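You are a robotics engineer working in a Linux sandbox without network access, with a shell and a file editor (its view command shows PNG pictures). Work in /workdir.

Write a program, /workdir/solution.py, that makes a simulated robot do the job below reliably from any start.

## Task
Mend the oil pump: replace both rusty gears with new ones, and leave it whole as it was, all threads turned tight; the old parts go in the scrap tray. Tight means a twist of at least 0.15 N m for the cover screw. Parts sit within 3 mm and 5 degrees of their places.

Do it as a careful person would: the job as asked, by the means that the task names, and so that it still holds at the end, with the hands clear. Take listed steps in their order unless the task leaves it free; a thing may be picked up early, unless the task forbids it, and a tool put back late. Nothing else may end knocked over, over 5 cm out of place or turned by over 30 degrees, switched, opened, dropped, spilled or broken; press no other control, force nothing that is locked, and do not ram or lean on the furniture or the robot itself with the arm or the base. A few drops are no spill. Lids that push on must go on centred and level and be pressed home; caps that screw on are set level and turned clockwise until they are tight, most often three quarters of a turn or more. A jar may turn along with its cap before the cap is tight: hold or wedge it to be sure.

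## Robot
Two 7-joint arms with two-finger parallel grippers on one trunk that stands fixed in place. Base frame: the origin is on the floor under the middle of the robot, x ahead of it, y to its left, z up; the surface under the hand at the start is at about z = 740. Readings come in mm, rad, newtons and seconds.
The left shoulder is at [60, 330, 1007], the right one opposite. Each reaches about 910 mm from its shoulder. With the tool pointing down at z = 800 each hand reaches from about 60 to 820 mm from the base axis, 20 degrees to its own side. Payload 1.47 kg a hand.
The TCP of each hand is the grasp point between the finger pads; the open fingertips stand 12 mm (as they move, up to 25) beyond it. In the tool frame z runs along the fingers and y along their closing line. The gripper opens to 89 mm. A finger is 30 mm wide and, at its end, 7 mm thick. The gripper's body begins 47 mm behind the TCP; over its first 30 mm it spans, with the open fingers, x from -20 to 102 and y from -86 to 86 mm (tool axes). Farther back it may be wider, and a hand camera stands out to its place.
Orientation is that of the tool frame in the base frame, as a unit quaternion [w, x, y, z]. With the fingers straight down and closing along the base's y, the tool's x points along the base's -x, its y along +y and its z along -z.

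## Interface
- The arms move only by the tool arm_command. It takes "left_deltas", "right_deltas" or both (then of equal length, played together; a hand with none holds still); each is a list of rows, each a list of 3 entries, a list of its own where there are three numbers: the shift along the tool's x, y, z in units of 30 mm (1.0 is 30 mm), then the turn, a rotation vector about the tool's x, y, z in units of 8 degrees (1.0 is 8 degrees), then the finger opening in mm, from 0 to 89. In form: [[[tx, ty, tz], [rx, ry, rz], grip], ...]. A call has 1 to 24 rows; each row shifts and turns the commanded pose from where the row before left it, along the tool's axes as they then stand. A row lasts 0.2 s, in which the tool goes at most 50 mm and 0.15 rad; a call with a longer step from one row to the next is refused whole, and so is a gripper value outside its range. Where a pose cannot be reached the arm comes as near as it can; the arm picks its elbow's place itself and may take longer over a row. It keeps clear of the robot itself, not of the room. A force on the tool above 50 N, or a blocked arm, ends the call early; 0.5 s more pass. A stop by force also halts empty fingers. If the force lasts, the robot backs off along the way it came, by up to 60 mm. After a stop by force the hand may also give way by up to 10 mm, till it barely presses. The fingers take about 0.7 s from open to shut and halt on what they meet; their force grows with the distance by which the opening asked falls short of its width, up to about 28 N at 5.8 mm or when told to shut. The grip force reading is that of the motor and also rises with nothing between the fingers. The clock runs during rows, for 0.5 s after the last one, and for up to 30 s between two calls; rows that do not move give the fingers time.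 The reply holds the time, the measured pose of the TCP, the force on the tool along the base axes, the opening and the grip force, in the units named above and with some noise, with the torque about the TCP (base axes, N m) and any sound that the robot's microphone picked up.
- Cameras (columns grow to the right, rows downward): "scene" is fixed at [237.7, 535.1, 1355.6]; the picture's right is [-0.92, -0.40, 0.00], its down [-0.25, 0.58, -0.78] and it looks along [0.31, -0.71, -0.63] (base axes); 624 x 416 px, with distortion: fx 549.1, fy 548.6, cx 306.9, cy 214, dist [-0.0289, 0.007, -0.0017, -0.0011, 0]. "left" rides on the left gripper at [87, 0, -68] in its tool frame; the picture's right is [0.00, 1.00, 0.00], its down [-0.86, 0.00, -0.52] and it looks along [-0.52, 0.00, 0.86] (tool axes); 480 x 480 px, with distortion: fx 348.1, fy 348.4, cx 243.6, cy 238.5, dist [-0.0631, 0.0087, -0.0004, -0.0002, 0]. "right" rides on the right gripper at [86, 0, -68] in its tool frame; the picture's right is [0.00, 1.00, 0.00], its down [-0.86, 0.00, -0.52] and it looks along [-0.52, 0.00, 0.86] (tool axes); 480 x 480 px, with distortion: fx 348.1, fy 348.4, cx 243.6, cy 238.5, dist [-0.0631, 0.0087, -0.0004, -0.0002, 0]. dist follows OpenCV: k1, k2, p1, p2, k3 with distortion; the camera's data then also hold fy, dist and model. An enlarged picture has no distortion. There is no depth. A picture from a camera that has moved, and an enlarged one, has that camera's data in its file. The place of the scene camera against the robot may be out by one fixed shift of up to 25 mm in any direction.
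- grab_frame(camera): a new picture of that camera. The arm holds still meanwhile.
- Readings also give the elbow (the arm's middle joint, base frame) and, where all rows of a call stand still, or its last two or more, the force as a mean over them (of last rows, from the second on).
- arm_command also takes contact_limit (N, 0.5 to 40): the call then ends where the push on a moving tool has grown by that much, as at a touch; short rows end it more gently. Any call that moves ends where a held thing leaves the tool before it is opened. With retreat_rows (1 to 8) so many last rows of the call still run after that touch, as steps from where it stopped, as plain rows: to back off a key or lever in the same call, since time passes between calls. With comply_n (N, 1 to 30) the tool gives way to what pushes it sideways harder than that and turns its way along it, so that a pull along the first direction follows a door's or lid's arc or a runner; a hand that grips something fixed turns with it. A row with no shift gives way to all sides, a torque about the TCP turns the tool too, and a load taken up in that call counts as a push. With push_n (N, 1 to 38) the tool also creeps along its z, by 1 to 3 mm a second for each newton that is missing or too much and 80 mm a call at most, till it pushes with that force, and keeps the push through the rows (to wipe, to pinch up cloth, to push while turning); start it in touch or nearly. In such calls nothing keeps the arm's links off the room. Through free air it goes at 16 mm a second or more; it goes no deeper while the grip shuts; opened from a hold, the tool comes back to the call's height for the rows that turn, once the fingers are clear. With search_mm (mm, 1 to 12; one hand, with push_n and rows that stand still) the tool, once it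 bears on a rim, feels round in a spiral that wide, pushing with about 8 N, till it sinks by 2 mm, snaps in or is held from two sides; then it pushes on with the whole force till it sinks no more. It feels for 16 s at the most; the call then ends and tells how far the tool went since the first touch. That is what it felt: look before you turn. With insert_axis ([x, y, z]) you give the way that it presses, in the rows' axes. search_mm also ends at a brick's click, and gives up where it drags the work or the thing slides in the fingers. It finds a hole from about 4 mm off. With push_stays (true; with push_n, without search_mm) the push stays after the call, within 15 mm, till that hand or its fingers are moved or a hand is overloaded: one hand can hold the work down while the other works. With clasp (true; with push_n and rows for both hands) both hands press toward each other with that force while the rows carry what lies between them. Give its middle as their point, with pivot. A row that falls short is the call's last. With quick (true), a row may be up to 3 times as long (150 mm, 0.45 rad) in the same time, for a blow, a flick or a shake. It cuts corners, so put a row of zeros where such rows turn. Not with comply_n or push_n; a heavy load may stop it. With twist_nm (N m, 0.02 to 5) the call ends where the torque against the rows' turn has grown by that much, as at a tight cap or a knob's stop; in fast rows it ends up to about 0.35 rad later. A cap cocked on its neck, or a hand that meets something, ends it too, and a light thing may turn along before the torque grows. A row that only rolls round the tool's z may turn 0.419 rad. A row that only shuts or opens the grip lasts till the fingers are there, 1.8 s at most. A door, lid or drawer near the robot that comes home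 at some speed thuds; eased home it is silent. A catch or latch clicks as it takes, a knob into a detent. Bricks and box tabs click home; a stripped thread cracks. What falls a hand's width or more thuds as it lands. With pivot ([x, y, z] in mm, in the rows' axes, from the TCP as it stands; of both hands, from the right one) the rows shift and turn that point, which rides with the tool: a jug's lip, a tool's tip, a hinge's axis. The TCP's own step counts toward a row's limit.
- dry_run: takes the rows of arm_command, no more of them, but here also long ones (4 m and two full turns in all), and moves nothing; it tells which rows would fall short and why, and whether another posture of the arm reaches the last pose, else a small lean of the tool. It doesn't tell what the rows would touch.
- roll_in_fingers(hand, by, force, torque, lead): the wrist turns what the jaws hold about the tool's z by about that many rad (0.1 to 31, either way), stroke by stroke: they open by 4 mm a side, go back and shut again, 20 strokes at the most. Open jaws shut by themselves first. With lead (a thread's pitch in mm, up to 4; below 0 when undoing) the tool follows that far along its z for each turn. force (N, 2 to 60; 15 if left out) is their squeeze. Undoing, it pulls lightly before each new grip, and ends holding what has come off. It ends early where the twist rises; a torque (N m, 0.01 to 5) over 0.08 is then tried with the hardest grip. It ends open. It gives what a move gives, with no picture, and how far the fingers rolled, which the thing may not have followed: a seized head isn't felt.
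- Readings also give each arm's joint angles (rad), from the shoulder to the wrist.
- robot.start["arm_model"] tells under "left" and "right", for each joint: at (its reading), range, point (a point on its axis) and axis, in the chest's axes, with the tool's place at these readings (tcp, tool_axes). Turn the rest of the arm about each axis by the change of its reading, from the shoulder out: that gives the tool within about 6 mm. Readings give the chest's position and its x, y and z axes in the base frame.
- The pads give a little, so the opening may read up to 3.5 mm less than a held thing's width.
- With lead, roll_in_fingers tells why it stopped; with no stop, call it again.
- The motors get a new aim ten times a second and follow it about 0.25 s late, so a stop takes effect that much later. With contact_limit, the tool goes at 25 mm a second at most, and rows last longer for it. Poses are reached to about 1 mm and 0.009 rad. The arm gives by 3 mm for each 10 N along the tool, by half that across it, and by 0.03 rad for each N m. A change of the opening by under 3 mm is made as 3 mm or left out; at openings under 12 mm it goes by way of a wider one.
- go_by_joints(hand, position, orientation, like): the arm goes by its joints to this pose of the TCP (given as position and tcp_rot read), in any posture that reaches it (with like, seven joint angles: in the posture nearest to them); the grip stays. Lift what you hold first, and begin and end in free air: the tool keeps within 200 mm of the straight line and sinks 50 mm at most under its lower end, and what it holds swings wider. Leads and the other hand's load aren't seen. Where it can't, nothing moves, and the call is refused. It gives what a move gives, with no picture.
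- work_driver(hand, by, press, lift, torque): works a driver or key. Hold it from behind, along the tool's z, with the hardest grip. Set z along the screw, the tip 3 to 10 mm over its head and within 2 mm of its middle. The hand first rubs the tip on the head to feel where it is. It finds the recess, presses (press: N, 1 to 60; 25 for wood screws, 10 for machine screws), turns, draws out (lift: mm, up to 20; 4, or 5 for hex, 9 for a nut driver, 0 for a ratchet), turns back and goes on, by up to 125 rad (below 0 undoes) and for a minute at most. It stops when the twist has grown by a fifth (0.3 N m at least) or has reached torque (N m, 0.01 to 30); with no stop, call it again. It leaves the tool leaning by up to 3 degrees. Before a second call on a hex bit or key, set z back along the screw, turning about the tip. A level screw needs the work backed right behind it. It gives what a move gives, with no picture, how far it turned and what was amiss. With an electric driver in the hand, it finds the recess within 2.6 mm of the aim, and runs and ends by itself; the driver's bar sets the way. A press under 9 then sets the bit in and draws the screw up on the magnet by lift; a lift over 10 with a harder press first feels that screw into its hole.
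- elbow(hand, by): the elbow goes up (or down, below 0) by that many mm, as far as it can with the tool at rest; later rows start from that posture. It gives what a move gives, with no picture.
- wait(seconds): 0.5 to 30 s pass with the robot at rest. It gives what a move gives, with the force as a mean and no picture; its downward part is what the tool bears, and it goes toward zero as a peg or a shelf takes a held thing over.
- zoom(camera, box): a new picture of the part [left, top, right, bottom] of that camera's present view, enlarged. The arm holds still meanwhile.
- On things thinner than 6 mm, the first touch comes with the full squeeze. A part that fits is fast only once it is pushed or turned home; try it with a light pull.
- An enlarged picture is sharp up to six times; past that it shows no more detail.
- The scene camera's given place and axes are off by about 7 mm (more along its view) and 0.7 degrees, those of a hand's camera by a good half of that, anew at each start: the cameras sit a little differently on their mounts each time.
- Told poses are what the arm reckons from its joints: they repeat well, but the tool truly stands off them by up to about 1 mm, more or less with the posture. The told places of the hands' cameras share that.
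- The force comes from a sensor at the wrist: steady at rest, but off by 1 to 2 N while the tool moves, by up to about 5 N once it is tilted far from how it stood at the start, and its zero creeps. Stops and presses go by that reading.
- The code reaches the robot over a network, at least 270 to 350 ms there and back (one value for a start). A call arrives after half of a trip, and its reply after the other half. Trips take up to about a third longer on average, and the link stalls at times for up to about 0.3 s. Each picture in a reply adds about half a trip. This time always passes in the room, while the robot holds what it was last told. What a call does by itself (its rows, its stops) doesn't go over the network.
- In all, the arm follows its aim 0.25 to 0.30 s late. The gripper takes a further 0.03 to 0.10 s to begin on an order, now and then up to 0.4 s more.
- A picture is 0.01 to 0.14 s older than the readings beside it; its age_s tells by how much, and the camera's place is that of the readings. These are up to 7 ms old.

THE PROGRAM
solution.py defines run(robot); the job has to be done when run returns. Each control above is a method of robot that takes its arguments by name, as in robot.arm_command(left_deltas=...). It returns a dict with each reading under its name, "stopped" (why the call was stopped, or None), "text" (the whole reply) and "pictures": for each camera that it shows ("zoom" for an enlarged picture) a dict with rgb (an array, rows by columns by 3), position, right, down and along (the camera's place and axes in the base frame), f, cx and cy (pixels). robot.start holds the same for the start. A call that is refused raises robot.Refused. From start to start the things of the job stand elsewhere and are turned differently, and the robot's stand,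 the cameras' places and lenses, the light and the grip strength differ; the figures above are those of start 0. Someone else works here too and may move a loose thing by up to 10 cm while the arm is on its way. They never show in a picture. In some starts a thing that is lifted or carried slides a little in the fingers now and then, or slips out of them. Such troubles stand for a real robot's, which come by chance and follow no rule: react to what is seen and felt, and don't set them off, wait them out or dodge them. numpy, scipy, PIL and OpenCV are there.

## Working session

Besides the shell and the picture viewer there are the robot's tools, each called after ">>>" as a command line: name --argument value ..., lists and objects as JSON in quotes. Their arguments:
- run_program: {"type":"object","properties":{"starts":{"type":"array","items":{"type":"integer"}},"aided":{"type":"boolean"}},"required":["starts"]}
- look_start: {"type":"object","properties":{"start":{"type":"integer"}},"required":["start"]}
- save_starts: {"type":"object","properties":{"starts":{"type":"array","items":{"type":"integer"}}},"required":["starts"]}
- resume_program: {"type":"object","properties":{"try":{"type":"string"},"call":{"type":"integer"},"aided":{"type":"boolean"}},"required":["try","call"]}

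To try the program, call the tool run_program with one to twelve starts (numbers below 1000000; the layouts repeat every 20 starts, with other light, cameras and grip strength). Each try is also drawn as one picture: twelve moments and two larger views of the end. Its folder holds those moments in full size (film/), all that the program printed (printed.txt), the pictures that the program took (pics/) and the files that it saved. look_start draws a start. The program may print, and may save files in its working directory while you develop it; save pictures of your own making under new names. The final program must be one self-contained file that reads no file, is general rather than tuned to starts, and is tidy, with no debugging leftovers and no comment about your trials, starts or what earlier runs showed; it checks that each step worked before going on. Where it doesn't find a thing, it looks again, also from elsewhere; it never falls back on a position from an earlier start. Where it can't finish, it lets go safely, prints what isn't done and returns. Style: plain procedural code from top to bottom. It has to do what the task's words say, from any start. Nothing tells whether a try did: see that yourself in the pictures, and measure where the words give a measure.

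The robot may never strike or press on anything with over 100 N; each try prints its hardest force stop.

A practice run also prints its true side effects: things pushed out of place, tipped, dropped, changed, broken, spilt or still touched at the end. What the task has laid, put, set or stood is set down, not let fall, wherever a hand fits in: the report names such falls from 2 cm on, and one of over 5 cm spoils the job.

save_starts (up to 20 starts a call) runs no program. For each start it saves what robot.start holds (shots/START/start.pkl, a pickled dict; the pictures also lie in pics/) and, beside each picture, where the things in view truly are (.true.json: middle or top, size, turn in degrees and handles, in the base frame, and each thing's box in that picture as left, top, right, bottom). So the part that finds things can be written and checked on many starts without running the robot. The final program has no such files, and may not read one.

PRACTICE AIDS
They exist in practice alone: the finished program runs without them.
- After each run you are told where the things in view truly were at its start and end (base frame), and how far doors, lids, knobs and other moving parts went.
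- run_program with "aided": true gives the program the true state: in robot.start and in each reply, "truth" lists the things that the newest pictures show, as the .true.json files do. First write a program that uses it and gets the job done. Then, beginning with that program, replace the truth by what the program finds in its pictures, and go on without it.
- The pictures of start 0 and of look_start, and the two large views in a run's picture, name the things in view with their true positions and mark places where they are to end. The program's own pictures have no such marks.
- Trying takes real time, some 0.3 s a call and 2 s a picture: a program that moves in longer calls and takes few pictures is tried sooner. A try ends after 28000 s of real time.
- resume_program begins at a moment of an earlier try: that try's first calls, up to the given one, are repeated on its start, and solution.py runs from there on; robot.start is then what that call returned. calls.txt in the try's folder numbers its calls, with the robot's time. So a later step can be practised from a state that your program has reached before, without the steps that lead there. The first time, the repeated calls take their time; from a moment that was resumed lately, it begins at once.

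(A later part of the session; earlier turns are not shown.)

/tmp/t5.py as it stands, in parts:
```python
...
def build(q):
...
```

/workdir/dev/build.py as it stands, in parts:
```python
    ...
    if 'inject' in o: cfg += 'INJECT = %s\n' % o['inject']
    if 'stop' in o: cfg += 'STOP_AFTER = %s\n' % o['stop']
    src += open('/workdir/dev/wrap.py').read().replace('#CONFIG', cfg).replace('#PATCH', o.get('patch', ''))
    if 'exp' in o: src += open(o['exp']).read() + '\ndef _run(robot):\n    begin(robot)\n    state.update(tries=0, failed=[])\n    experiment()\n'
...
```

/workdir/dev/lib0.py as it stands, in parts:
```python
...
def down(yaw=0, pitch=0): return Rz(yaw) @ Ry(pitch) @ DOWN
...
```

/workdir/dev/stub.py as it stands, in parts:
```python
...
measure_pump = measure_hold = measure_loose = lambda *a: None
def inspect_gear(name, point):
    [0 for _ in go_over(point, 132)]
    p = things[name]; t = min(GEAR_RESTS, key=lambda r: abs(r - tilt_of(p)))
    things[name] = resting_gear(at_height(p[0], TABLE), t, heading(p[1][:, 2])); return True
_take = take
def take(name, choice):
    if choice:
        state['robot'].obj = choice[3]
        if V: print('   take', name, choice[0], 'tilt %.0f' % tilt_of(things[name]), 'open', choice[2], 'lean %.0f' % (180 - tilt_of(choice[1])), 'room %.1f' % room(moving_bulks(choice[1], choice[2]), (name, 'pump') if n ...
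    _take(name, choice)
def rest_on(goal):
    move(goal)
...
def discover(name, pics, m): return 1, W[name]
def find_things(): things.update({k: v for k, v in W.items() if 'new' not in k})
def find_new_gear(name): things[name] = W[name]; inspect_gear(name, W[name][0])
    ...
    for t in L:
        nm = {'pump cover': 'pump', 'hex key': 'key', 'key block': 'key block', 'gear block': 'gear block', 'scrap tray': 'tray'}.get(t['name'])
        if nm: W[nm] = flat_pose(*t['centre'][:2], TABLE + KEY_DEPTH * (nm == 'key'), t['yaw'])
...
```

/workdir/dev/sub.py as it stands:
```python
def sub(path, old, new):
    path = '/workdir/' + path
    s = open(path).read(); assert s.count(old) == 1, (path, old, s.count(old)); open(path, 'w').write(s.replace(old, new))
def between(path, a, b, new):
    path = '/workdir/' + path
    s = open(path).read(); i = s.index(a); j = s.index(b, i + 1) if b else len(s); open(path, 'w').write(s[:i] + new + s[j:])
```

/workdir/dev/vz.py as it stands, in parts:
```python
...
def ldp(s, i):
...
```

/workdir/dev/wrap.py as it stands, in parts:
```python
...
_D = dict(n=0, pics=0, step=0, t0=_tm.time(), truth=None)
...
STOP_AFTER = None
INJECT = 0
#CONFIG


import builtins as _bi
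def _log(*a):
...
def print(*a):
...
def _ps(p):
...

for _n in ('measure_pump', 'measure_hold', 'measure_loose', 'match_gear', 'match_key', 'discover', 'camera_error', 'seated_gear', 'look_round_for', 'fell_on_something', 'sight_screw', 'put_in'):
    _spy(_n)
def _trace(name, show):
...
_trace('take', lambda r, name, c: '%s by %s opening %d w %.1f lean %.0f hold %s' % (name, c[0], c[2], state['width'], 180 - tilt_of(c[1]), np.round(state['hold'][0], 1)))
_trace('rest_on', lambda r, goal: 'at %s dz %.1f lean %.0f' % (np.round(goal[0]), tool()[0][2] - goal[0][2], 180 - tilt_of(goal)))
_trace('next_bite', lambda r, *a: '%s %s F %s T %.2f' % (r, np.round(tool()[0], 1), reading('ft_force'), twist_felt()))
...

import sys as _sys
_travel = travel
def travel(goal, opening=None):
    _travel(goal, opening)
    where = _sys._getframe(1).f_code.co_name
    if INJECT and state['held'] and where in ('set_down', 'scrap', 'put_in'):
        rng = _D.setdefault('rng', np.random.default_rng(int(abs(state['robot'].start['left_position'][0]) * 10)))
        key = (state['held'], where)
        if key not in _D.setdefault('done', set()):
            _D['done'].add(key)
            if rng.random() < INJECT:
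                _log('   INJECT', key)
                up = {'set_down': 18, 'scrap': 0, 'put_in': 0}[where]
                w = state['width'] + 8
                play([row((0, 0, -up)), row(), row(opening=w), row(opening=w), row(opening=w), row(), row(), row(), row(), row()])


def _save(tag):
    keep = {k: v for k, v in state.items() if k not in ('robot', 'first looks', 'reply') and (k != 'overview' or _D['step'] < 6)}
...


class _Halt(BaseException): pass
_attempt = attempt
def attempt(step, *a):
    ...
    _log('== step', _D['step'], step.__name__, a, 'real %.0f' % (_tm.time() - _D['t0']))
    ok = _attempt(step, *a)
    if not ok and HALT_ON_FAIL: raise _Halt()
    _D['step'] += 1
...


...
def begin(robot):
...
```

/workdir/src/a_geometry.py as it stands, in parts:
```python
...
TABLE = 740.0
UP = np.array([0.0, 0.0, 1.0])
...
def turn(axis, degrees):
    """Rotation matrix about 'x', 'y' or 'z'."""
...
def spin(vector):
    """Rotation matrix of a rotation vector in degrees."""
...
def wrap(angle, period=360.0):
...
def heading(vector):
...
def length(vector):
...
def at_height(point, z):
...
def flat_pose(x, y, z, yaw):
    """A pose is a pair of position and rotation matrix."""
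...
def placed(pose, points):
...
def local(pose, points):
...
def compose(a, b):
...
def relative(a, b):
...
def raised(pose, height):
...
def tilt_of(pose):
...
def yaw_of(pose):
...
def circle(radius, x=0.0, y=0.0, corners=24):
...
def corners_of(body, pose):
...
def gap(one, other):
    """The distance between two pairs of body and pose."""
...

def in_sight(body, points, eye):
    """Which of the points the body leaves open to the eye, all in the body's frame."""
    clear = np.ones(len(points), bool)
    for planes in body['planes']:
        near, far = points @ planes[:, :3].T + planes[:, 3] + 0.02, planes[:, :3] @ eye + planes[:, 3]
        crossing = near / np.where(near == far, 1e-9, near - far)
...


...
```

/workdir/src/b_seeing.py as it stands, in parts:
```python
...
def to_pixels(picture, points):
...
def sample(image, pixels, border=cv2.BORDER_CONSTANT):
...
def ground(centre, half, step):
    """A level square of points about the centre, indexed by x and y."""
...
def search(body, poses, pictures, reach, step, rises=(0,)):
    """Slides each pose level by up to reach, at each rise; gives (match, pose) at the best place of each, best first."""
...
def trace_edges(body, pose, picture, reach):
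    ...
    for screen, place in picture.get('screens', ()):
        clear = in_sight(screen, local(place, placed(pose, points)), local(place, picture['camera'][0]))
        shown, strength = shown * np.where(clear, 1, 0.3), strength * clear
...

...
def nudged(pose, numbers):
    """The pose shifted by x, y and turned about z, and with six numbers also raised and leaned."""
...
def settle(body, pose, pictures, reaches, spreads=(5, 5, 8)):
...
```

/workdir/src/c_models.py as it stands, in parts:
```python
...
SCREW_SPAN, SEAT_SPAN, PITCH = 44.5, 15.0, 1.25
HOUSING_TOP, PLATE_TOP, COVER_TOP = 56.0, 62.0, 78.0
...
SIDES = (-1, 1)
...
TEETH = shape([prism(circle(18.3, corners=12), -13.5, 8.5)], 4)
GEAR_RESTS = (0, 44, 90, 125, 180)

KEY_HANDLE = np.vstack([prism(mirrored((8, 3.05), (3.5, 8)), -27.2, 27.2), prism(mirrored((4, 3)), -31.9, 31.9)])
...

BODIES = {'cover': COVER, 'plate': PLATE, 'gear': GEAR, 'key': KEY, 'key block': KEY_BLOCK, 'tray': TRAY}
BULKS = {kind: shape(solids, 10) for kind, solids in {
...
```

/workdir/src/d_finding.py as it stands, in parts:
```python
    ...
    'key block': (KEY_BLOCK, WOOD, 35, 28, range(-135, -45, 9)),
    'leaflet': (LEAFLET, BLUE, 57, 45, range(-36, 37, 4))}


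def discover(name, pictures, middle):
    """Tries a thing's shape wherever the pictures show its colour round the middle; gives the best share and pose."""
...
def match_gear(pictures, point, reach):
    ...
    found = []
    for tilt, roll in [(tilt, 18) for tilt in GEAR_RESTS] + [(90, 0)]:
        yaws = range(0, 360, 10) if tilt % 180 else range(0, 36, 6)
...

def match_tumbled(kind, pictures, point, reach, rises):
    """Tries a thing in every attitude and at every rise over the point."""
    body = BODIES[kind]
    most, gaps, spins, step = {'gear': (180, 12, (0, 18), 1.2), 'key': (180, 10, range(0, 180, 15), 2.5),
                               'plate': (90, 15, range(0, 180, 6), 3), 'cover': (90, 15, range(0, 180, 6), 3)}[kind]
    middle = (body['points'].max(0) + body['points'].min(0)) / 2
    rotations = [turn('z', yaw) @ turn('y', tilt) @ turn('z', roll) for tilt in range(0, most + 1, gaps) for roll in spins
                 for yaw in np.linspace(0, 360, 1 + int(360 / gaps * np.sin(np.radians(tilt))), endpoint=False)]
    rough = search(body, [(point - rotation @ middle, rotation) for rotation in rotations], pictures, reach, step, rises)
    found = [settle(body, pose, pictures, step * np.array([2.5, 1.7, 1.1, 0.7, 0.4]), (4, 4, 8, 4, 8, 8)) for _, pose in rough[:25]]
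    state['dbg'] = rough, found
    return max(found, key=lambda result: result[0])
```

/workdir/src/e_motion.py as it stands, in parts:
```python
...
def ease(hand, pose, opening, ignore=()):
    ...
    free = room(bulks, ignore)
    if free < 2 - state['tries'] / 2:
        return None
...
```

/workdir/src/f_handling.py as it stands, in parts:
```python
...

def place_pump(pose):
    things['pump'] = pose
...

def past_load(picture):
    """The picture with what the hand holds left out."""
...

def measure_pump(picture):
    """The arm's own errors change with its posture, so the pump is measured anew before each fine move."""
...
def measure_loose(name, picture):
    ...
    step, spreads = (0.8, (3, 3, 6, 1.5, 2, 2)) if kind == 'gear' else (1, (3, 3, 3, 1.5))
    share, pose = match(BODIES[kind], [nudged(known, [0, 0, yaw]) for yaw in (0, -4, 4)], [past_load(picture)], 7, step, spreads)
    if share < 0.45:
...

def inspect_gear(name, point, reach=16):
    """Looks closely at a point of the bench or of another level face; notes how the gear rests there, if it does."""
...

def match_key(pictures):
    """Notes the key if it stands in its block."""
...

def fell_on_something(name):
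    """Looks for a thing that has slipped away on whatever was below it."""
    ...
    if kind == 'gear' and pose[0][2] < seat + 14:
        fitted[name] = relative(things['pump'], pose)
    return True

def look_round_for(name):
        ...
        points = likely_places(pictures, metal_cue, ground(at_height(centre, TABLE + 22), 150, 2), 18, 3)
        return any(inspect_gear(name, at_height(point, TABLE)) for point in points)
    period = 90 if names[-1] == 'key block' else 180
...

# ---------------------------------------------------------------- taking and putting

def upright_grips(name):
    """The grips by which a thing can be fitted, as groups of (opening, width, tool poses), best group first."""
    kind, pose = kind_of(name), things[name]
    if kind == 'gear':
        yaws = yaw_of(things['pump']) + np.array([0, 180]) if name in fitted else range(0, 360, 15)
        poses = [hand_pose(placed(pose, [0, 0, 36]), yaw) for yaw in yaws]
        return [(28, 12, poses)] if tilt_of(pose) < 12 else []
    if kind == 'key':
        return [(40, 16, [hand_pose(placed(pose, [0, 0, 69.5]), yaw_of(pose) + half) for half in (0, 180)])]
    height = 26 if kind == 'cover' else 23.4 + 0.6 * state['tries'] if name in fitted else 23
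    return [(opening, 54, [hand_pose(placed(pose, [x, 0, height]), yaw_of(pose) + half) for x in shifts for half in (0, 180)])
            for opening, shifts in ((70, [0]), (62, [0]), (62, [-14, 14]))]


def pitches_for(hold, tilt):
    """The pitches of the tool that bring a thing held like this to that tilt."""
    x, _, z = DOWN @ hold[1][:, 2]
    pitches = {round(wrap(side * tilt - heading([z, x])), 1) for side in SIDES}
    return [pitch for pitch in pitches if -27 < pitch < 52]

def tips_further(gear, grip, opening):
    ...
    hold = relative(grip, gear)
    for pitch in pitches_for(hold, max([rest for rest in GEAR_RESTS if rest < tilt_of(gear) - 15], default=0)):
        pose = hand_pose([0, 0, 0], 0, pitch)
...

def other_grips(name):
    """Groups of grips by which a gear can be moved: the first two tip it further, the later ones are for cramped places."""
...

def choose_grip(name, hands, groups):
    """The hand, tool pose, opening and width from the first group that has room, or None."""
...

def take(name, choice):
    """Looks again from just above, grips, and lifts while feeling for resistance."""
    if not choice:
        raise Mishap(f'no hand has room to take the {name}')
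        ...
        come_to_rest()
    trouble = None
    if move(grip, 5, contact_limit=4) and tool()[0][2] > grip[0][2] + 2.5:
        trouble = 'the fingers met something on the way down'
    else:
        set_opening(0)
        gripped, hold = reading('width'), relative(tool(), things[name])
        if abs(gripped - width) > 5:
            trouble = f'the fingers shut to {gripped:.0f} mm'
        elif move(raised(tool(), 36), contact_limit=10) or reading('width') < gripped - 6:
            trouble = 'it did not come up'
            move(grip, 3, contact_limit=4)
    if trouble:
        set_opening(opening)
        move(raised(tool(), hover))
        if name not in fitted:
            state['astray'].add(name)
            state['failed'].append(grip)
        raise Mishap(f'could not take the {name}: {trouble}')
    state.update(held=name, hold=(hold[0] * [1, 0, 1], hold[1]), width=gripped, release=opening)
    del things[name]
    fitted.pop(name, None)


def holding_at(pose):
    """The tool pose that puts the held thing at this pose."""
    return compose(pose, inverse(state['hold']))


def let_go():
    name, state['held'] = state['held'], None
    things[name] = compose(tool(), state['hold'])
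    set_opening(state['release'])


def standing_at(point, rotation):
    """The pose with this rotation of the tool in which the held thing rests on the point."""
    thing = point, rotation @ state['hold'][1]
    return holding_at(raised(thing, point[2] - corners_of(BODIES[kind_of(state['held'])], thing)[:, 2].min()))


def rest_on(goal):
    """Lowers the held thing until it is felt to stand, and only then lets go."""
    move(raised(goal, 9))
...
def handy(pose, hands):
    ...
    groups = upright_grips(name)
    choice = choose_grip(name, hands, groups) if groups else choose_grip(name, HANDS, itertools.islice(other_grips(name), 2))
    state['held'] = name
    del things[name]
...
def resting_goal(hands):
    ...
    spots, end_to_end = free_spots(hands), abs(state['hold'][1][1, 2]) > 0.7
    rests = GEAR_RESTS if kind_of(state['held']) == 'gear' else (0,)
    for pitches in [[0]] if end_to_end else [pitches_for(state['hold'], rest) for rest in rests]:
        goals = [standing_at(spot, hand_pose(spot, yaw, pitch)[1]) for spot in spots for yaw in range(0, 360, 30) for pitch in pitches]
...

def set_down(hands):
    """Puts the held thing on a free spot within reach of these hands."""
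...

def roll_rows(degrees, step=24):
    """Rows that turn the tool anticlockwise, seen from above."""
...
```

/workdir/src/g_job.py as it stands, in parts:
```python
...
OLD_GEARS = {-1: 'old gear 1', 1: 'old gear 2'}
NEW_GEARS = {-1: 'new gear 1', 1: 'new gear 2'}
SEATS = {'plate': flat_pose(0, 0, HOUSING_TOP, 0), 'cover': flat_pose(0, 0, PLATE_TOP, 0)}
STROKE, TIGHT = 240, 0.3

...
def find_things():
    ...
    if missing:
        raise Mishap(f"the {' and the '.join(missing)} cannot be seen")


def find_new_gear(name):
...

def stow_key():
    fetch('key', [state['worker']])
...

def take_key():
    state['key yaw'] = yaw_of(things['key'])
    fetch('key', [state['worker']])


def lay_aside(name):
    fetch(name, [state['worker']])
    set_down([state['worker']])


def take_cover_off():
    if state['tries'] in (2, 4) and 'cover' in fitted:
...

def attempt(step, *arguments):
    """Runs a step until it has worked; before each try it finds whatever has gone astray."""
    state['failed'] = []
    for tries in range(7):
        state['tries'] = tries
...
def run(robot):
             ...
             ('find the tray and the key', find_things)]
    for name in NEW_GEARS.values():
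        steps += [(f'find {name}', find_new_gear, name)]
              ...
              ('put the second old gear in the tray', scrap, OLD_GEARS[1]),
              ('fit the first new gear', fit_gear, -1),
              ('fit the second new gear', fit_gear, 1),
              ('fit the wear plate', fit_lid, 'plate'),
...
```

```bash
cd /workdir && cat > /tmp/t2.py <<'E'
exec(open('/workdir/dev/vz.py').read())
import re
for run in ['032_start43','032_start52','032_start56','032_start57','032_start59','032_start60','032_start75','030_start42','030_start45']:
    out=[]
    for f in sorted(glob.glob(f'/workdir/runs/{run}/p0*.pkl'))[30::3]:
        p=ldp(run,int(f[-7:-4]))
        for name,pts in (('plate',[(0,15,6),(0,-15,6),(30,12,6),(-30,12,6)]),('cover',[(0,19,16),(0,-19,16),(30,12,16)]),('old gear 1',[(8,0,8.5),(0,8,8.5),(-8,0,8.5)])):
            if name in p['things'] and name not in p['fitted'] and p['focal'][0]<420:
                px=to_pixels(p,placed(p['things'][name],np.array(pts,float))[:,None])
                if sample(p['open'],px).min()>0.9:
                    out.append((name,np.median(sample(tints(p),px)[:,0],axis=0)))
    print(run,{n:np.round([o[1] for o in out if o[0]==n],2).tolist()[:4] for n in set(o[0] for o in out)})
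E
python3 /tmp/t2.py; python3 - <<'E'
import sys; sys.path.insert(0,'/workdir/dev'); from lay import lay
import numpy as np
for n in range(20):
    L={t['name']:t for t in lay(n)}
    p=np.array(L['pump cover']['centre'][:2]); k=np.array(L['key block']['centre'][:2])
    print(n,p,k,[int(np.linalg.norm(k-s)) for s in ([60,330],[60,-330])],end=' | ')
E
```

```text
032_start43 {}
032_start52 {'plate': [[0.10999999940395355, 0.33000001311302185]], 'cover': [[-0.03999999910593033, -0.09000000357627869]]}
032_start56 {'plate': [[0.0, -0.05999999865889549], [0.1599999964237213, 0.4000000059604645], [0.14000000059604645, 0.3499999940395355]], 'cover': [[-0.029999999329447746, -0.07999999821186066], [-0.03999999910593033, -0.09000000357627869], [-0.029999999329447746, -0.09000000357627869]]}
032_start57 {}
032_start59 {}
032_start60 {}
032_start75 {'plate': [[0.03999999910593033, 0.05999999865889549]], 'cover': [[-0.03999999910593033, -0.09000000357627869]]}
030_start42 {'old gear 1': [[0.28999999165534973, 0.05999999865889549]]}
030_start45 {}
0 [500. -70.] [ 363. -156.] [572, 349] | 1 [600.  80.] [452. -98.] [580, 455] | 2 [650. -20.] [ 533. -267.] [761, 477] | 3 [600.  30.] [ 439. -176.] [632, 409] | 4 [550.  80.] [409. -63.] [525, 439] | 5 [650. -20.] [ 565. -202.] [733, 520] | 6 [650. -70.] [ 541. -185.] [704, 502] | 7 [600. -20.] [ 437. -229.] [674, 390] | 8 [600. -20.] [ 438. -142.] [604, 422] | 9 [600.  30.] [ 418. -149.] [598, 401] | 10 [ 600. -120.] [ 443. -379.] [805, 386] | 11 [650.  30.] [ 511. -151.] [659, 485] | 12 [500.  80.] [353. -40.] [471, 412] | 13 [600. -70.] [ 413. -312.] [732, 353] | 14 [500.  80.] [316. -71.] [475, 364] | 15 [650.  30.] [503. -83.] [605, 507] | 16 [500. -70.] [ 310. -149.] [540, 308] | 17 [500. -70.] [ 317. -305.] [685, 258] | 18 [550.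 -70.] [ 367. -283.] [685, 310] | 19 [600. -20.] [ 458. -203.] [665, 417] | 
```

```bash
cd /workdir && python3 - <<'E'
import sys; sys.path.insert(0,'dev')
from sub import *
sub('src/a_geometry.py', "def in_sight(body, points, eye):\n    \"\"\"Which of the points the body leaves open to the eye, all in the body's frame.\"\"\"",
 "def in_sight(body, points, eye, margin=-0.02):\n    \"\"\"Which of the points the body, grown by the margin, leaves open to the eye; all in the body's frame.\"\"\"")
sub('src/a_geometry.py', "planes[:, 3] + 0.02, planes", "planes[:, 3] - margin, planes")
sub('src/b_seeing.py', "local(place, picture['camera'][0]))", "local(place, picture['camera'][0]), 1)")
between('src/d_finding.py', 'def match_tumbled', None, '''def match_tumbled(kind, pictures, point, reach, rises):
    """Tries a thing in every attitude and at every rise over the point, then fits the likeliest few of each place."""
    body, (steepest, spacing, rolls, step) = BODIES[kind], TUMBLES[kind]
    middle = (body['points'].max(0) + body['points'].min(0)) / 2
    rotations = [turn('z', yaw) @ turn('y', tilt) @ turn('z', roll) for tilt in range(0, steepest + 1, spacing) for roll in rolls
                 for yaw in np.linspace(0, 360, 1 + int(360 / spacing * np.sin(np.radians(tilt))), endpoint=False)]
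    chosen = []
    for _, pose in search(body, [(point - rotation @ middle, rotation) for rotation in rotations], pictures, reach, step, rises):
        if len(chosen) < 24 and sum(length(placed(pose, middle) - placed(other, middle)) < 12 for other in chosen) < 6:
            chosen.append(pose)

    def refined(pose):
        return settle(body, pose, pictures, np.geomspace(2.5 * step, 0.5, 6), (4, 4, 8, 4, 8, 8))

    best = max(map(refined, chosen), key=lambda result: result[0])
    if kind == 'gear':
        return max(best, refined(compose(best[1], (-5 * UP, turn('x', 180)))), key=lambda result: result[0])
    return best
''')
sub('src/d_finding.py', "def discover(", """TUMBLES = {'gear': (180, 12, (0, 18), 1.2), 'key': (180, 12, range(0, 180, 15), 2.5),
           'plate': (90, 15, range(0, 180, 6), 3), 'cover': (60, 15, range(0, 180, 6), 3)}


def discover(""")
sub('src/d_finding.py', "range(-36, 37, 4))}\n\n\n", "range(-36, 37, 4))}\n")
sub('src/d_finding.py', "WOOD = ", "BRASS = colour_cue((0.03, 0.22), (0.35, 0.9))\nWOOD = ")
sub('src/c_models.py', "GEAR_RESTS = (0, 44, 90, 125, 180)\n", "")
sub('src/c_models.py', "BODIES = {", "RESTS = {'gear': (0, 44, 90, 125, 180), 'key': (86.5,), 'plate': (0,), 'cover': (0,)}\nBODIES = {")
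sub('src/d_finding.py', "in GEAR_RESTS]", "in RESTS['gear']]")
sub('src/f_handling.py', "rest in GEAR_RESTS if", "rest in RESTS['gear'] if")
sub('src/e_motion.py', "if free < 2 - state['tries'] / 2:", "if free < max(0.5, 2 - state['tries'] / 2):")
open('src/e_motion.py','a').write('''

def among_things(picture, name):
    """The picture made ready for seeing one thing: other gears are left out, and the rest hide what is behind them."""
    others = [other for other in things if other != name and other not in state['astray']]
    gears = [other for other in others if kind_of(other) == 'gear']
    screens = [(BULKS[other], things[other]) for other in others if other not in gears]
    return dict(apart_from(past_load(picture), gears, 1), screens=screens)
''')
# move past_load to e_motion
s=open('src/f_handling.py').read(); i=s.index('def past_load'); j=s.index('def measure_pump'); pl=s[i:j]
open('src/f_handling.py','w').write(s[:i]+s[j:])
sub('src/e_motion.py','def among_things',pl+'def among_things')
sub('src/f_handling.py', "for yaw in (0, -4, 4)], [past_load(picture)], 7, step, spreads)", "for yaw in (0, -4, 4)], [among_things(picture, name)], 7, step, spreads)")
between('src/f_handling.py', 'def inspect_gear', 'def match_key', '''def inspect_gear(name, point):
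    """Looks closely at a point of the bench; notes how the gear rests there, if it does."""
    point = at_height(point, TABLE)
    pictures = [among_things(look(around(point + 22 * UP, 40)), name) for _ in go_over(point, 132)]
    share, pose = match_gear(pictures, point, 16)
    if share > 0.45:
        things[name] = on_bench(GEAR, pose)
    return share > 0.45


''')
sub('src/f_handling.py', 'def place_pump', '''def on_bench(body, pose):
    return raised(pose, TABLE - corners_of(body, pose)[:, 2].min())


def place_pump''')
between('src/f_handling.py', 'def fell_on_something', '# ---------------------------------------------------------------- taking', '''def note_fallen(name, pose):
    """Notes where a thing has come to lie; a part may have dropped into its place."""
    kind, (x, y, z) = kind_of(name), local(things['pump'], pose[0])
    if kind == 'plate' and tilt_of(pose) > 90:
        pose = compose(pose, (6 * UP, turn('x', 180)))
    if kind in SEATS and tilt_of(pose) < 3 and z < 4:
        pose = flat_pose(*pose[0][:2], TABLE, yaw_of(pose))
    things[name] = on_bench(BODIES[kind], pose) if kind == 'key' and z < 10 and tilt_of(pose) > 80 else pose
    in_cavity = kind == 'gear' and np.hypot(abs(x) - SEAT_SPAN, y) < 4 and z < GEAR_SEAT + 14 and tilt_of(pose) < 10
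    if in_cavity or kind in SEATS and sits(relative(things['pump'], pose), SEATS[kind]):
        fitted[name] = relative(things['pump'], pose)


def sits(pose, seat):
    """Whether a part is in its place, both given in the pump's frame."""
    return length(pose[0] - seat[0]) < 2.5 and tilt_of(pose) < 4


def inspect_place(name, point, reach):
    """Looks from two sides for a thing that may have tumbled anyhow within reach of the point."""
    kind, point = kind_of(name), at_height(point, TABLE + 50)
    pictures = [among_things(look(around(point, reach + 30)), name) for _ in go_over(point, 205)]
    if kind == 'gear':
        spots = [spot for rise in (-25, 20) for spot in likely_places(pictures, metal_cue, ground(point + rise * UP, reach, 2), 18, 2)]
        results = [match_tumbled(kind, pictures, spot, 20, range(-18, 25, 6)) for spot in spots]
    else:
        results = [match_tumbled(kind, pictures, point, reach, range(-47, 62, 9))]
    share, pose = max(results, key=lambda result: result[0], default=(0, None))
    if share > 0.45:
        note_fallen(name, pose)
    return share > 0.45


def look_round_for(name):
    """Searches the bench round the place where a thing was last, each time from elsewhere."""
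    kind, names = kind_of(name), [name] + ['key block'] * (name == 'key')
    last = things[name if things[name][0][2] > TABLE + 30 else names[-1]]
    centre = last[0] + [(0, 0, 0), (-90, 0, 0), (0, 120, 0), (0, -120, 0)][state['searches'] % 4]
    others = [other for other in things if other not in names and other not in state['astray']]
    pictures = [apart_from(past_load(look()), others) for _ in go_over(centre, 290)]
    if kind != 'gear':
        period = 90 if names[-1] == 'key block' else 180
        poses = [flat_pose(*centre[:2], TABLE, yaw_of(things[names[-1]]) + yaw) for yaw in range(-period // 2, period // 2, 5)]
        share, pose = match(BODIES[names[-1]], poses, pictures, 140, 2)
        if share > 0.45:
            things[names[-1]] = at_height(pose[0], TABLE), pose[1]
            if name != 'key' or match_key(pictures):
                return True
    cue = {'gear': metal_cue, 'plate': BRASS, 'key': RED}.get(kind)
    points = likely_places(pictures, cue, ground(at_height(centre, TABLE + 18), 170, 2), 18, 3) if cue else []
    if kind == 'gear' and state['searches'] % 2 == 0:
        return any(inspect_gear(name, point) for point in points)
    return any(inspect_place(name, point, 50) for point in points)


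def seek(name):
    """Finds a thing that was moved or has slipped away; fingers that have caught it anew first put it down."""
    if not state['held'] and state['opening'] == 0 and reading('width') > 3:
        move((at_height(tool()[0], TABLE + 30), tool()[1]), 5, contact_limit=3)
        set_opening(state['release'])
    last = things[name][0]
    if state['searches']:
        last = min((things[other][0] for other in ('pump', 'tray')), key=lambda point: length(point - last))
    aloft = corners_of(BODIES[kind_of(name)], things[name])[:, 2].min() > TABLE + KEY_DEPTH + 1
    if not ((aloft or state['searches']) and state['searches'] % 3 != 1 and inspect_place(name, last, 80) or look_round_for(name)):
        state['searches'] += 1
        raise Mishap(f'the {name} is not to be seen')
    state['astray'].discard(name)
    state['searches'] = 0


''')
sub('src/g_job.py', "SEATS = {'plate': flat_pose(0, 0, HOUSING_TOP, 0), 'cover': flat_pose(0, 0, PLATE_TOP, 0)}\n", "")
sub('src/c_models.py', "RESTS = {", "SEATS = {'plate': flat_pose(0, 0, HOUSING_TOP, 0), 'cover': flat_pose(0, 0, PLATE_TOP, 0)}\nRESTS = {")

between('src/f_handling.py', 'def upright_grips', 'def pitches_for', '''def upright_grips(name):
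    """The grips by which a thing can be fitted, as groups of (opening, width, tool poses), best group first."""
    kind, pose = kind_of(name), things[name]
    if tilt_of(pose) > (40 if kind in SEATS else 12):
        return []
    if kind == 'gear':
        yaws = yaw_of(things['pump']) + np.array([0, 180]) if name in fitted else range(0, 360, 15)
        return [(28, 12, [hand_pose(placed(pose, [0, 0, 36]), yaw) for yaw in yaws])]
    if kind == 'key':
        return [(40, 16, [compose(pose, hand_pose([0, 0, 69.5], half)) for half in (0, 180)])]
    height = 26 if kind == 'cover' else 23.4 + 0.6 * (state['tries'] % 3) if name in fitted else 23
    return [(opening, 54, [compose(pose, hand_pose([x, 0, height], half)) for x in shifts for half in (0, 180)])
            for opening, shifts in ((70, [0]), (64, [0]), (64, [-14, 14, -24, 24]))]


''')
between('src/f_handling.py', 'def other_grips', 'def choose_grip', '''def stands_key(key, grip):
    """Whether the wrist can bring the key upright from this grip."""
    return bool(pitches_for(relative(grip, key), 0, -48))


def other_grips(name):
    """Groups of grips by which a thing can be moved: the first two bring it nearer upright, later ones are for cramped places."""
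    kind, pose = kind_of(name), things[name]
    tilt, axis = tilt_of(pose), pose[1][:, 2]
    across = (0, 180) if 15 < tilt < 165 else range(0, 360, 20)

    def grips(opening, width, height, shifts, yaws=across, rolls=(0,), depth=7, wanted=lambda grip: True):
        point = placed(pose, [0, 0, height])
        rotations = [spin(roll * axis) @ hand_pose(point, heading(axis) + yaw, pitch)[1]
                     for roll in rolls for yaw in yaws for pitch in range(-24, 49, 8)]
        poses = [(point + rotation @ [shift, 0, depth - fingertip(width)], rotation) for rotation in rotations for shift in shifts]
        return opening, width, list(filter(wanted, poses))

    def past_teeth(grip):
        return gap((hand_bulk(12), grip), (TEETH, pose)) > 1

    if kind == 'gear':
        yield grips(56, 35, -2.5, [0], wanted=lambda grip: tips_further(pose, grip, 56))
        yield grips(46, 35, -2.5, (0, -6, 6), wanted=lambda grip: tips_further(pose, grip, 46))
        yield grips(46, 35, -2.5, (0, -6, 6, -11, 11))
        for height in (19, -20):
            yield grips(24, 12, height, (0, -5, 5, -10, 10), wanted=past_teeth)
        if abs(tilt - 90) < 15:
            yield grips(60, 49, 0, (0, -5, 5, -9, 9), yaws=(-90, 90))
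        if 15 < tilt < 165:
            yield grips(46, 35, -2.5, (0, -8, 8), rolls=(-15, 15, -30, 30, -45, 45))
            for height in (19, -20):
                yield grips(24, 12, height, (0, -10, 10), rolls=(-15, 15, -30, 30, -45, 45, -65, 65), wanted=past_teeth)
    elif kind == 'key':
        level = abs(pose[1][2, 0]) < 0.1 and 15 < tilt < 165
        for depth in (7, 4):
            yield grips(80, 64, 76.3, (10, 11.5), depth=depth, wanted=lambda grip: level and stands_key(pose, grip))
        yield grips(80, 64, 76.3, (0, -8, 8), depth=5, wanted=lambda grip: level)
        for height in (45, 30, 15):
            yield grips(22, 6, height, (0, -10, 10), depth=4, rolls=(0, -20, 20))
    else:
        middle = 3 if kind == 'plate' else 8
        rotations = [turn('z', half) @ turn('y', pitch) @ DOWN for half in (0, 180) for pitch in range(-60, 61, 15)]
        for depth in (8, 4):
            yield 66, 54, [compose(pose, ([x, 0, middle] + rotation[:, 2] * (depth - fingertip(54)), rotation))
                           for rotation in rotations for x in (0, -18, 18) if (pose[1] @ rotation)[2, 2] < -0.75]


''')
sub('src/f_handling.py', '''def pitches_for(hold, tilt):''', '''def pitches_for(hold, tilt, least=-27):''')
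sub('src/f_handling.py', "if -27 < pitch < 52]", "if least < pitch < 52]")
between('src/f_handling.py', "    trouble = None\n    if move(grip, 5", 'def holding_at', '''    trouble = 'the fingers met something on the way down'
    if not move(grip, 5, contact_limit=4) or tool()[0][2] < grip[0][2] + 2.5:
        set_opening(0)
        trouble = f"the fingers shut to {reading('width'):.0f} mm" if abs(reading('width') - width) > 5 else lift(name, opening)
    if trouble:
        set_opening(opening)
        move(raised(tool(), hover))
        if name not in fitted:
            state['astray'].add(name)
            state['failed'].append(grip)
        raise Mishap(f'could not take the {name}: {trouble}')


def lift(name, opening):
    """Raises the gripped thing; one that resists is left where it is, and the reason is given."""
    grip, pose, seat = tool(), things.pop(name), fitted.pop(name, None)
    shift, rotation = relative(grip, pose)
    centred = shift - [0, local(grip, corners_of(BODIES[kind_of(name)], pose))[:, 1].mean(), 0] * 0
    state.update(held=name, hold=(shift, rotation), width=reading('width'), release=opening)
    if abs(shift[1]) < 3:
        shift[1] = 0
    if move(raised(grip, 36), contact_limit=10):
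        move(grip, 3, contact_limit=4)
        state['held'], things[name] = None, pose
        fitted.update({name: seat} if seat else {})
        return 'it did not come up'
    return None


def drag_clear(name):
    """Presses the shut fingers on a flat part that lies too close to something, and draws it toward open bench."""
    top = placed(things[name], [0, 0, 6 if name == 'plate' else 31]) + fingertip(0) * UP
    shift = max(circle(32, corners=12), key=lambda shift: room([(BULKS[name], nudged(things[name], shift))], [name]))
    choice = easiest(HANDS, [hand_pose(top, yaw) for yaw in range(0, 360, 30)], 0, [name])
    if not choice or top[2] > TABLE + 80:
        raise Mishap(f'no hand has room to take the {name}')
    use(choice[0])
    travel(raised(choice[1], 25), 0)
    state['astray'].add(name)
    if move(raised(choice[1], -8), 4, contact_limit=6):
        play(rows_through(line(*stances(nudged(tool(), shift)), 4)), push_n=12)
    move(raised(tool(), 40))
    things[name] = nudged(things[name], shift)
    seek(name)


''')
sub('src/f_handling.py', "    centred = shift - [0, local(grip, corners_of(BODIES[kind_of(name)], pose))[:, 1].mean(), 0] * 0\n    state.update(held=name, hold=(shift, rotation), width=reading('width'), release=opening)\n    if abs(shift[1]) < 3:\n        shift[1] = 0\n",
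 "    state.update(held=name, hold=(shift * [1, abs(shift[1]) > 3, 1], rotation), width=reading('width'), release=opening)\n")
sub('src/f_handling.py', "    rests = GEAR_RESTS if kind_of(state['held']) == 'gear' else (0,)\n", "")
sub('src/f_handling.py', "for rest in rests]:", "for rest in RESTS[kind_of(state['held'])]]:")
sub('src/f_handling.py', "choose_grip(name, HANDS, itertools.islice(other_grips(name), 2))\n    state['held']", "righting_grip(name, hands)\n    state['held']")
sub('src/f_handling.py', "def take(name, choice):", '''def righting_grip(name, hands):
    """A grip from which a lying thing can be brought nearer upright; the key only by a hand that reaches its block."""
    return choose_grip(name, hands if name == 'key' else HANDS, itertools.islice(other_grips(name), 2))


def take(name, choice):''')
between('src/f_handling.py', 'def set_down', 'def roll_rows', '''def put_key_in(yaws):
    """Stands the held key in its block at the handiest of these yaws; tells whether the hand can do so."""
    def goal(yaw):
        return holding_at(flat_pose(*things['key block'][0][:2], TABLE + KEY_DEPTH, yaw))

    scores = {yaw: ease(state['hand'], raised(goal(yaw), 10), state['release'], ['key block']) for yaw in yaws}
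    yaw = max((yaw for yaw in yaws if scores[yaw] is not None), key=scores.get, default=None)
    if yaw is None:
        return False
    travel(raised(goal(yaw), 50))
    picture = look(np.vstack([corners_of(KEY_BLOCK, things['key block']), corners_of(KEY, compose(tool(), state['hold']))]))
    measure_hold(picture)
    measure_loose('key block', picture)
    press_home(goal(yaw), 7, 4, 5 * held_upright())
    let_go()
    things['key'] = flat_pose(*things['key block'][0][:2], TABLE + KEY_DEPTH, yaw)
    return True


def set_down(hands):
    """Puts the held thing on a free spot within reach of these hands, or the key in its block."""
    name = state['held']
    if name == 'key' and put_key_in([state['key yaw'] + yaw for yaw in range(0, 360, 180 if held_upright() else 15)]):
        return
    goal = resting_goal(hands)
    spot = at_height(compose(goal, state['hold'])[0], TABLE)
    travel(raised(goal, 30))
    measure_hold(look(corners_of(BODIES[kind_of(name)], compose(tool(), state['hold']))))
    rest_on(standing_at(spot, goal[1]))
    if name in SEATS:
        things[name] = flat_pose(*things[name][0][:2], TABLE, yaw_of(things[name]))
    elif name != 'key' and not inspect_gear(name, spot):
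        state['astray'].add(name)
        raise Mishap(f'the {name} did not stay where it was put')


def empty_hand():
    if state['held']:
        set_down([state['hand']])


def stand(name, hands):
    """Regrasps a thing until it rests upright where one of these hands can take it; gives that grip."""
    if state['held'] != name:
        empty_hand()
    for _ in range(7):
        if state['held'] != name:
            choice = choose_grip(name, hands, upright_grips(name))
            if choice:
                return choice
            choice = choose_grip(name, HANDS, upright_grips(name))
            if name not in fitted:
                choice = choice or righting_grip(name, hands) or choose_grip(name, HANDS, other_grips(name))
                if name in SEATS and not choice:
                    drag_clear(name)
                    continue
            take(name, choice)
        set_down(hands)
    raise Mishap(f'the {name} will not stand upright')


def held_upright():
    """Whether the hand has its load in the grip by which it can be fitted."""
    width = {'gear': 12, 'key': 16}.get(kind_of(state['held']), 54)
    return bool(state['hold'][1][2, 2] < -0.98 and abs(state['width'] - width) < 5)


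def fetch(name, hands):
    """Ends with the thing held upright in one of these hands."""
    if state['held'] != name or state['hand'] not in hands or not held_upright():
        take(name, stand(name, hands))


''')
between('src/g_job.py', 'def stow_key', 'def lay_aside', '''def take_key():
    fetch('key', [state['worker']])


def stow_key():
    take_key()
    if not put_key_in([state['key yaw'], state['key yaw'] + 180]):
        raise Mishap('there is no room to put the key back')


''')
sub('src/g_job.py', "        raise Mishap(f\"the {' and the '.join(missing)} cannot be seen\")\n", "        raise Mishap(f\"the {' and the '.join(missing)} cannot be seen\")\n    state['key yaw'] = yaw_of(things['key'])\n")
sub('src/g_job.py', "inspect_gear(name, at_height(point, TABLE))", "inspect_gear(name, point)")
between('src/g_job.py', "    fitted[name] = relative(things['pump'], pose)\n    if share < 0.3", 'def attempt', '''    if share < 0.3 or not sits(relative(things['pump'], pose), seat):
        del fitted[name]
        state['astray'].add(name)
        raise Mishap(f'the {name} does not sit as it should')
    fitted[name] = relative(things['pump'], pose)


def fit_gear(name, side):
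    """The second gear is set with its teeth in the gaps of the first."""
    others = [fitted[other] for other in NEW_GEARS if other != name and other in fitted]
    side = -np.sign(others[0][0][0]) if others else side
    phase = 18 - yaw_of(others[0]) if others else state['mesh']
    seats = [flat_pose(side * SEAT_SPAN, 0, GEAR_SEAT, phase + 36 * tooth) for tooth in range(10)]
    if name not in fitted or not sits(fitted[name], flat_pose(np.sign(fitted[name][0][0]) * SEAT_SPAN, 0, GEAR_SEAT, 0)):
        fetch(name, reaching(pump_point(side * SEAT_SPAN, 0)))
        put_in(name, seats, 42)


def fit_lid(name):
    if name not in fitted:
        fetch(name, [state['worker']])
        put_in(name, [SEATS[name]], 30)


''')
sub('src/g_job.py', "NEW_GEARS = {-1: 'new gear 1', 1: 'new gear 2'}", "NEW_GEARS = ('new gear 1', 'new gear 2')")
s=open('src/g_job.py').read().replace("NEW_GEARS.values()","NEW_GEARS").replace("fit_gear, -1)","fit_gear, NEW_GEARS[0])").replace("fit_gear, 1)","fit_gear, NEW_GEARS[1])")
s=s.replace("def fit_gear(name, side):","def fit_gear(name):").replace("if others else side\n","if others else -1\n").replace("for tries in range(7):","for tries in range(9):")
open('src/g_job.py','w').write(s)
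E
python3 dev/build.py dev; grep -n "GEAR_RESTS" -r dev/*.py | cut -c1-80
```

```text
1866 lines
dev/stub.py:39:    p = things[name]; t = min(GEAR_RESTS, key=lambda r: abs(r - t
dev/stub.py:70:        if t['name'] == 'new gear': g += 1; W['new gear %d' % g] 
```

```bash
cd /workdir && python3 - <<'E'
import sys; sys.path.insert(0,'dev')
from sub import *
between('src/f_handling.py', "    last = things[name][0]\n    if state['searches']:", "        state['searches'] += 1", '''    kind, last, searches = kind_of(name), things[name], state['searches']
    bulks = [(BULKS[kind], last)]
    awkward = lowest(bulks) > TABLE + KEY_DEPTH + 1 or name != 'key' and room(bulks, [name]) < 10
    place = last[0] if searches < 2 else min((things[other][0] for other in ('pump', 'tray')), key=lambda point: length(point - last[0]))
    if not (kind in TUMBLES and awkward != searches % 2 and inspect_place(name, place, 80) or look_round_for(name)):
''')
between('dev/wrap.py', "import sys as _sys", "def _save", '''import sys as _sys
_play = play
def play(rows, **limits):
    if _D.get('armed') and state['held'] and _sys._getframe(1).f_code.co_name == 'travel' and len(rows) > 3:
        rng = _D.setdefault('rng', np.random.default_rng(int(abs(state['reply']['left_position'][0]) * 10) + SEED))
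        pose, ds = tool(), []
        for t, w, g in rows:
            ds.append(length((pose[0] - things['pump'][0])[:2])); pose = compose(pose, (np.array(t) * 30, spin(np.array(w) * 8)))
        ks = [k for k, d in enumerate(ds) if d < 75 and k > 0]
        k = rng.choice(ks) if ks and rng.random() < NEAR else rng.integers(1, len(rows))
        k = min(k, 18); _D['armed'] = False
        _log('   INJECT', state['held'], 'row', k, 'of', len(rows), 'd %.0f' % ds[k])
        w = state['width'] + 12
        rows = rows[:k] + [[t, r, float(w)] for t, r, g in (rows + [row(), row()])[k:k + 3]] + [row()] * 3
    return _play(rows, **limits)


''')
sub('dev/wrap.py', "INJECT = 0\n", "INJECT = 0\nSEED = 0\nNEAR = 0.7\n")
sub('dev/wrap.py', "    ok = _attempt(step, *a)\n", "    _D['armed'] = INJECT and _D['step'] > 5 and np.random.default_rng(int(abs(state['robot'].start['left_position'][0]) * 10) + 977 * _D['step'] + SEED).random() < INJECT\n    ok = _attempt(step, *a)\n")
sub('dev/wrap.py', "'fell_on_something', ", "'inspect_place', ")
sub('dev/wrap.py', "_trace('rest_on'", "_trace('drag_clear', lambda r, n: n)\n_trace('note_fallen', lambda r, n, p: '%s %s fitted %s' % (n, _ps(things[n]), n in fitted))\n_trace('rest_on'")
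sub('dev/build.py', "    if 'stop' in o:", "    if 'seed' in o: cfg += 'SEED = %s\\n' % o['seed']\n    if 'near' in o: cfg += 'NEAR = %s\\n' % o['near']\n    if 'stop' in o:")
s=open('dev/stub.py').read().replace('GEAR_RESTS',"RESTS['gear']"); open('dev/stub.py','w').write(s)
E
cat > dev/x9.py <<'E'
def dropping(step, *a):
    _log('== step', _D['step'], step.__name__, a, 'real %.0f' % (_tm.time() - _D['t0'])); _save('%02d' % _D['step']); _D['step'] += 1
    _D['armed'] = True
    ok = _attempt(step, *a); _D['armed'] = False
    print('RESULT', step.__name__, a, ok)
    if not ok: raise _Halt()


def prefix():
    for s in [(find_pump,), (calibrate, False), (calibrate, True), (find_things,)] + [(find_new_gear, n) for n in NEW_GEARS]:
        attempt(*s)


def to_screw(side):
    sight_screw(side, 75)


def experiment():
    prefix()
    for i in range(3):
        dropping(to_screw, SIDES[i % 2]); dropping(stow_key)
E
python3 dev/stub.py 0 1 0 1 2 3 2>&1 | tail -12; python3 dev/build.py dev exp=dev/x9.py
```

```text
layout 0 Traceback (most recent call last):
  File "/workdir/dev/stub.py", line 73, in <module>
    t0 = time.time(); r = Stub(n); print('layout', n, end=' ' if not V else '\n'); run(r); print('     sim %.0f calls %d cpu %.0f' % (r.t, r.calls, time.time() - t0))
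                                                                                   ~~~^^^
  File "<string>", line 1667, in run
  File "<string>", line 1626, in attempt
  File "<string>", line 1517, in stow_key
KeyError: 'key yaw'
1897 lines
```

```bash
cd /workdir && python3 - <<'E'
import sys; sys.path.insert(0,'dev')
from sub import *
sub('dev/stub.py', "if 'new' not in k})", "if 'new' not in k}); state['key yaw'] = yaw_of(things['key'])")
E
python3 dev/stub.py 0 1 2>&1 | tail -42 | paste - - | cut -c1-150
```

```text
     sim 229 calls 97 cpu 6	layout 4 The pump is mended.
     sim 250 calls 104 cpu 7	layout 5 Setback: no hand has room to take the new gear 1.
Setback: no hand has room to take the new gear 1.	Setback: no hand has room to take the new gear 1.
Setback: no hand has room to take the new gear 1.	Setback: no hand has room to take the new gear 1.
Setback: no hand has room to take the new gear 1.	Setback: no hand has room to take the new gear 1.
Setback: no hand has room to take the new gear 1.	Setback: no hand has room to take the new gear 1.
Not done: stand new gear 1 upright; stand new gear 2 upright; take the key; undo the first screw; undo the second screw; put the key back; take the co
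layout 6 The pump is mended.	     sim 354 calls 139 cpu 15
layout 7 The pump is mended.	     sim 277 calls 116 cpu 11
layout 8 The pump is mended.	     sim 226 calls 91 cpu 7
layout 9 The pump is mended.	     sim 238 calls 97 cpu 8
layout 10 The pump is mended.	     sim 258 calls 102 cpu 9
layout 11 The pump is mended.	     sim 305 calls 126 cpu 13
layout 12 The pump is mended.	     sim 207 calls 88 cpu 6
layout 13 The pump is mended.	     sim 281 calls 117 cpu 10
layout 14 The pump is mended.	     sim 226 calls 98 cpu 7
layout 15 The pump is mended.	     sim 287 calls 117 cpu 10
layout 16 The pump is mended.	     sim 212 calls 89 cpu 6
layout 17 The pump is mended.	     sim 223 calls 91 cpu 6
layout 18 The pump is mended.	     sim 306 calls 126 cpu 12
layout 19 The pump is mended.	     sim 232 calls 93 cpu 7
```

```bash
cd /workdir && cat > /tmp/t3.py <<'E'
import sys; sys.argv=['x','0','1','5']
src=open('/workdir/dev/stub.py').read().replace('run(r);','0;')
exec(src)
begin(r); state.update(tries=0,failed=[]); find_pump(); find_things()
for n in NEW_GEARS: things[n]=W[n]
print({k:(np.round(v[0]-things['pump'][0]).tolist(),round(tilt_of(v)),round(heading(v[1][:,2]))) for k,v in things.items() if 'new' in k or k in('gear block','leaflet')}, things['pump'][0])
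name='new gear 1'
print({o:round(gap((BULKS['gear'],things[name]),(BULKS[kind_of(o)],things[o])),1) for o in things if o!=name})
for op,w,poses in other_grips(name):
    rs=[(room(moving_bulks(p,op),(name,)),max(arm_state(h,p)[0] for h in HANDS),lowest(moving_bulks(p,op))-TABLE-(180-tilt_of(p))/10) for p in poses]
    ok=[x for x in rs if x[1]>3 and x[2]>0]
    print(op,w,len(poses),len(ok),np.round(max(ok),1) if ok else None)
E
python3 /tmp/t3.py; cat dev/mc.py | head -40
```

```text
layout 5      sim 0 calls 0 cpu 0
{'gear block': ([34.0, -180.0, 0.0], 0, 0), 'leaflet': ([178.0, -125.0, 0.0], 0, 0), 'new gear 1': ([-1.0, -92.0, 17.0], 90, -130), 'new gear 2': ([-108.0, 0.0, 18.0], 125, -3)} [650. -20. 740.]
{'pump': np.float64(-3.7), 'plate': np.float64(24.0), 'cover': np.float64(20.7), 'old gear 1': np.float64(49.3), 'old gear 2': np.float64(29.9), 'key': np.float64(68.7), 'key block': np.float64(52.2), 'gear block': np.float64(17.6), 'tray': np.float64(126.2), 'leaflet': np.float64(89.1), 'new gear 2': np.float64(74.4)}
56 35 8 7 [ -4.1 169.5   4.7]
46 35 22 17 [ -1.8 165.1   5.8]
46 35 100 65 [ -0.5 183.8   6.9]
24 12 13 8 [-3.4 77.9  8.5]
24 12 2 2 [-14.5  59.5   9.9]
60 49 100 79 [ 0.1 66.7  9.3]
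46 35 360 28 [ 0.2 71.3  1.2]
24 12 104 12 [ -1.  109.2   2.9]
24 12 16 4 [-15.   23.6   3.7]
# Monte Carlo: is there a grip for a gear anywhere near its first place?
import sys, glob, time, pickle
exec(''.join(open(f).read() for f in sorted(glob.glob('/workdir/src/*.py'))))
np.set_printoptions(suppress=True, precision=1)
L = {}
for r in sorted(glob.glob('/workdir/runs/0[123]*_start*/ck_06.pkl')):
    keep, th, ft, d = pickle.load(open(r, 'rb'))
    if 'leaflet' in th and 'gear block' in th and 'new gear 2' in th and 'cover' in ft: L[int(r.split('start')[1].split('/')[0]) % 20] = keep, th, ft
def setup(n):
    keep, th, ft = L[n]
    things.clear(); things.update(th); fitted.clear(); fitted.update(ft)
    rep = {}
    for h in HANDS:
        p = hand_pose([280, 400 * OUTWARD[h], 1080], 50 * OUTWARD[h])
        rep[h + '_position'] = p[0]; rep[h + '_tcp_rot'] = np.roll(Rotation.from_matrix(p[1]).as_quat(), 1)
    state.update(keep, reply=rep, failed=[], tries=int(TRIES), held=None)
def report(name):
    t = time.time()
    for k, g in enumerate([*(upright_grips(name) or [(0, 0, [])]), *other_grips(name)]):
        c = choose_grip(name, HANDS, [g])
        if c: return 'group %d %s open %d lean %.0f %.1fs' % (k, c[0], c[2], 180 - tilt_of(c[1]), time.time() - t)
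    return None
TRIES = sys.argv[3] if len(sys.argv) > 3 else 0
if sys.argv[1] == 'first':
    for n in sorted(L):
        setup(n); print(n, [(round(tilt_of(things[g])), report(g)) for g in NEW_GEARS.values()])
else:
    rng = np.random.default_rng(int(sys.argv[1])); bad = 0; N = int(sys.argv[2])
    for i in range(N):
        n = rng.choice(sorted(L)); setup(n); name = NEW_GEARS[rng.choice([-1, 1])]; p0 = things[name][0]
        while True:
            a = rng.uniform(0, 6.28); p = at_height(p0, TABLE) + rng.uniform(40, 100) * np.array([np.cos(a), np.sin(a), 0])
            things[name] = resting_gear(p, rng.choice([0, 44, 90, 90, 125]), rng.uniform(0, 360))
            rel = p - things['pump'][0]
            if room([(BULKS['gear'], things[name])], (name,)) > 1 and rel[0] > -225 and rel[1] > -305: break
        r = report(name)
        if not r:
            bad += 1
            near = sorted((round(gap((BULKS['gear'], things[name]), (BULKS[kind_of(o)], q))), o) for o, q in things.items() if o != name)[:2]
            print('NONE', i, 'layout', n, np.round(p[:2]), 'tilt %.0f ax %.0f' % (tilt_of(things[name]), heading(things[name][1][:, 2])), near, 'spare %.0f' % max(arm_state(h, hand_pose(p + 80 * UP, 0))[0] for h in HANDS), flush=True)
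```

```bash
cd /workdir && python3 - <<'E'
import sys; sys.path.insert(0,'dev')
from sub import *
between('src/f_handling.py', 'def drag_clear', 'def holding_at', '''def drag_clear(name):
    """Presses the shut fingers on a thing that lies too close to something, and draws it toward open bench."""
    kind, pose = kind_of(name), things[name]
    middle, half = {'gear': (-2.5, 17), 'key': (76, 8), 'plate': (3, 3), 'cover': (16, 15)}[kind]
    top = placed(pose, [0, 0, middle]) + (half + fingertip(0)) * UP
    shift = max(circle(32, corners=12), key=lambda shift: room([(BULKS[kind], nudged(pose, shift))], [name]))
    choice = easiest(HANDS, [hand_pose(top, yaw) for yaw in range(0, 360, 15)], 0, [name])
    if not choice or lowest([(BODIES[kind], pose)]) > TABLE + 35:
        raise Mishap(f'no hand has room to take the {name}')
    use(choice[0])
    travel(raised(choice[1], 25), 0)
    state['astray'].add(name)
    if move(raised(choice[1], -8), 4, contact_limit=5):
        play(rows_through(line(*stances(nudged(tool(), shift)), 4)), push_n=10)
    move(raised(tool(), 40))
    things[name] = nudged(pose, shift)
    seek(name)


''')
sub('src/f_handling.py', "                if name in SEATS and not choice:", "                if not choice:")
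sub('src/f_handling.py', """            yield grips(60, 49, 0, (0, -5, 5, -9, 9), yaws=(-90, 90))
""", """            yield grips(60, 49, 0, (0, -5, 5, -9, 9), yaws=(-90, 90))
            yield grips(46, 35, -2.5, (0, -6, 6), depth=4)
""")
s=open('dev/mc.py').read().replace('NEW_GEARS.values()','NEW_GEARS').replace('rng.choice([-1, 1])','rng.choice([0, 1])'); open('dev/mc.py','w').write(s)
E
python3 dev/stub.py 0 1 5 2>&1 | tail -3; python3 dev/build.py dev exp=dev/x9.py
```

```text
  File "<string>", line 779, in apart_from
  File "<string>", line 408, in without
TypeError: 'NoneType' object is not subscriptable
1900 lines
```

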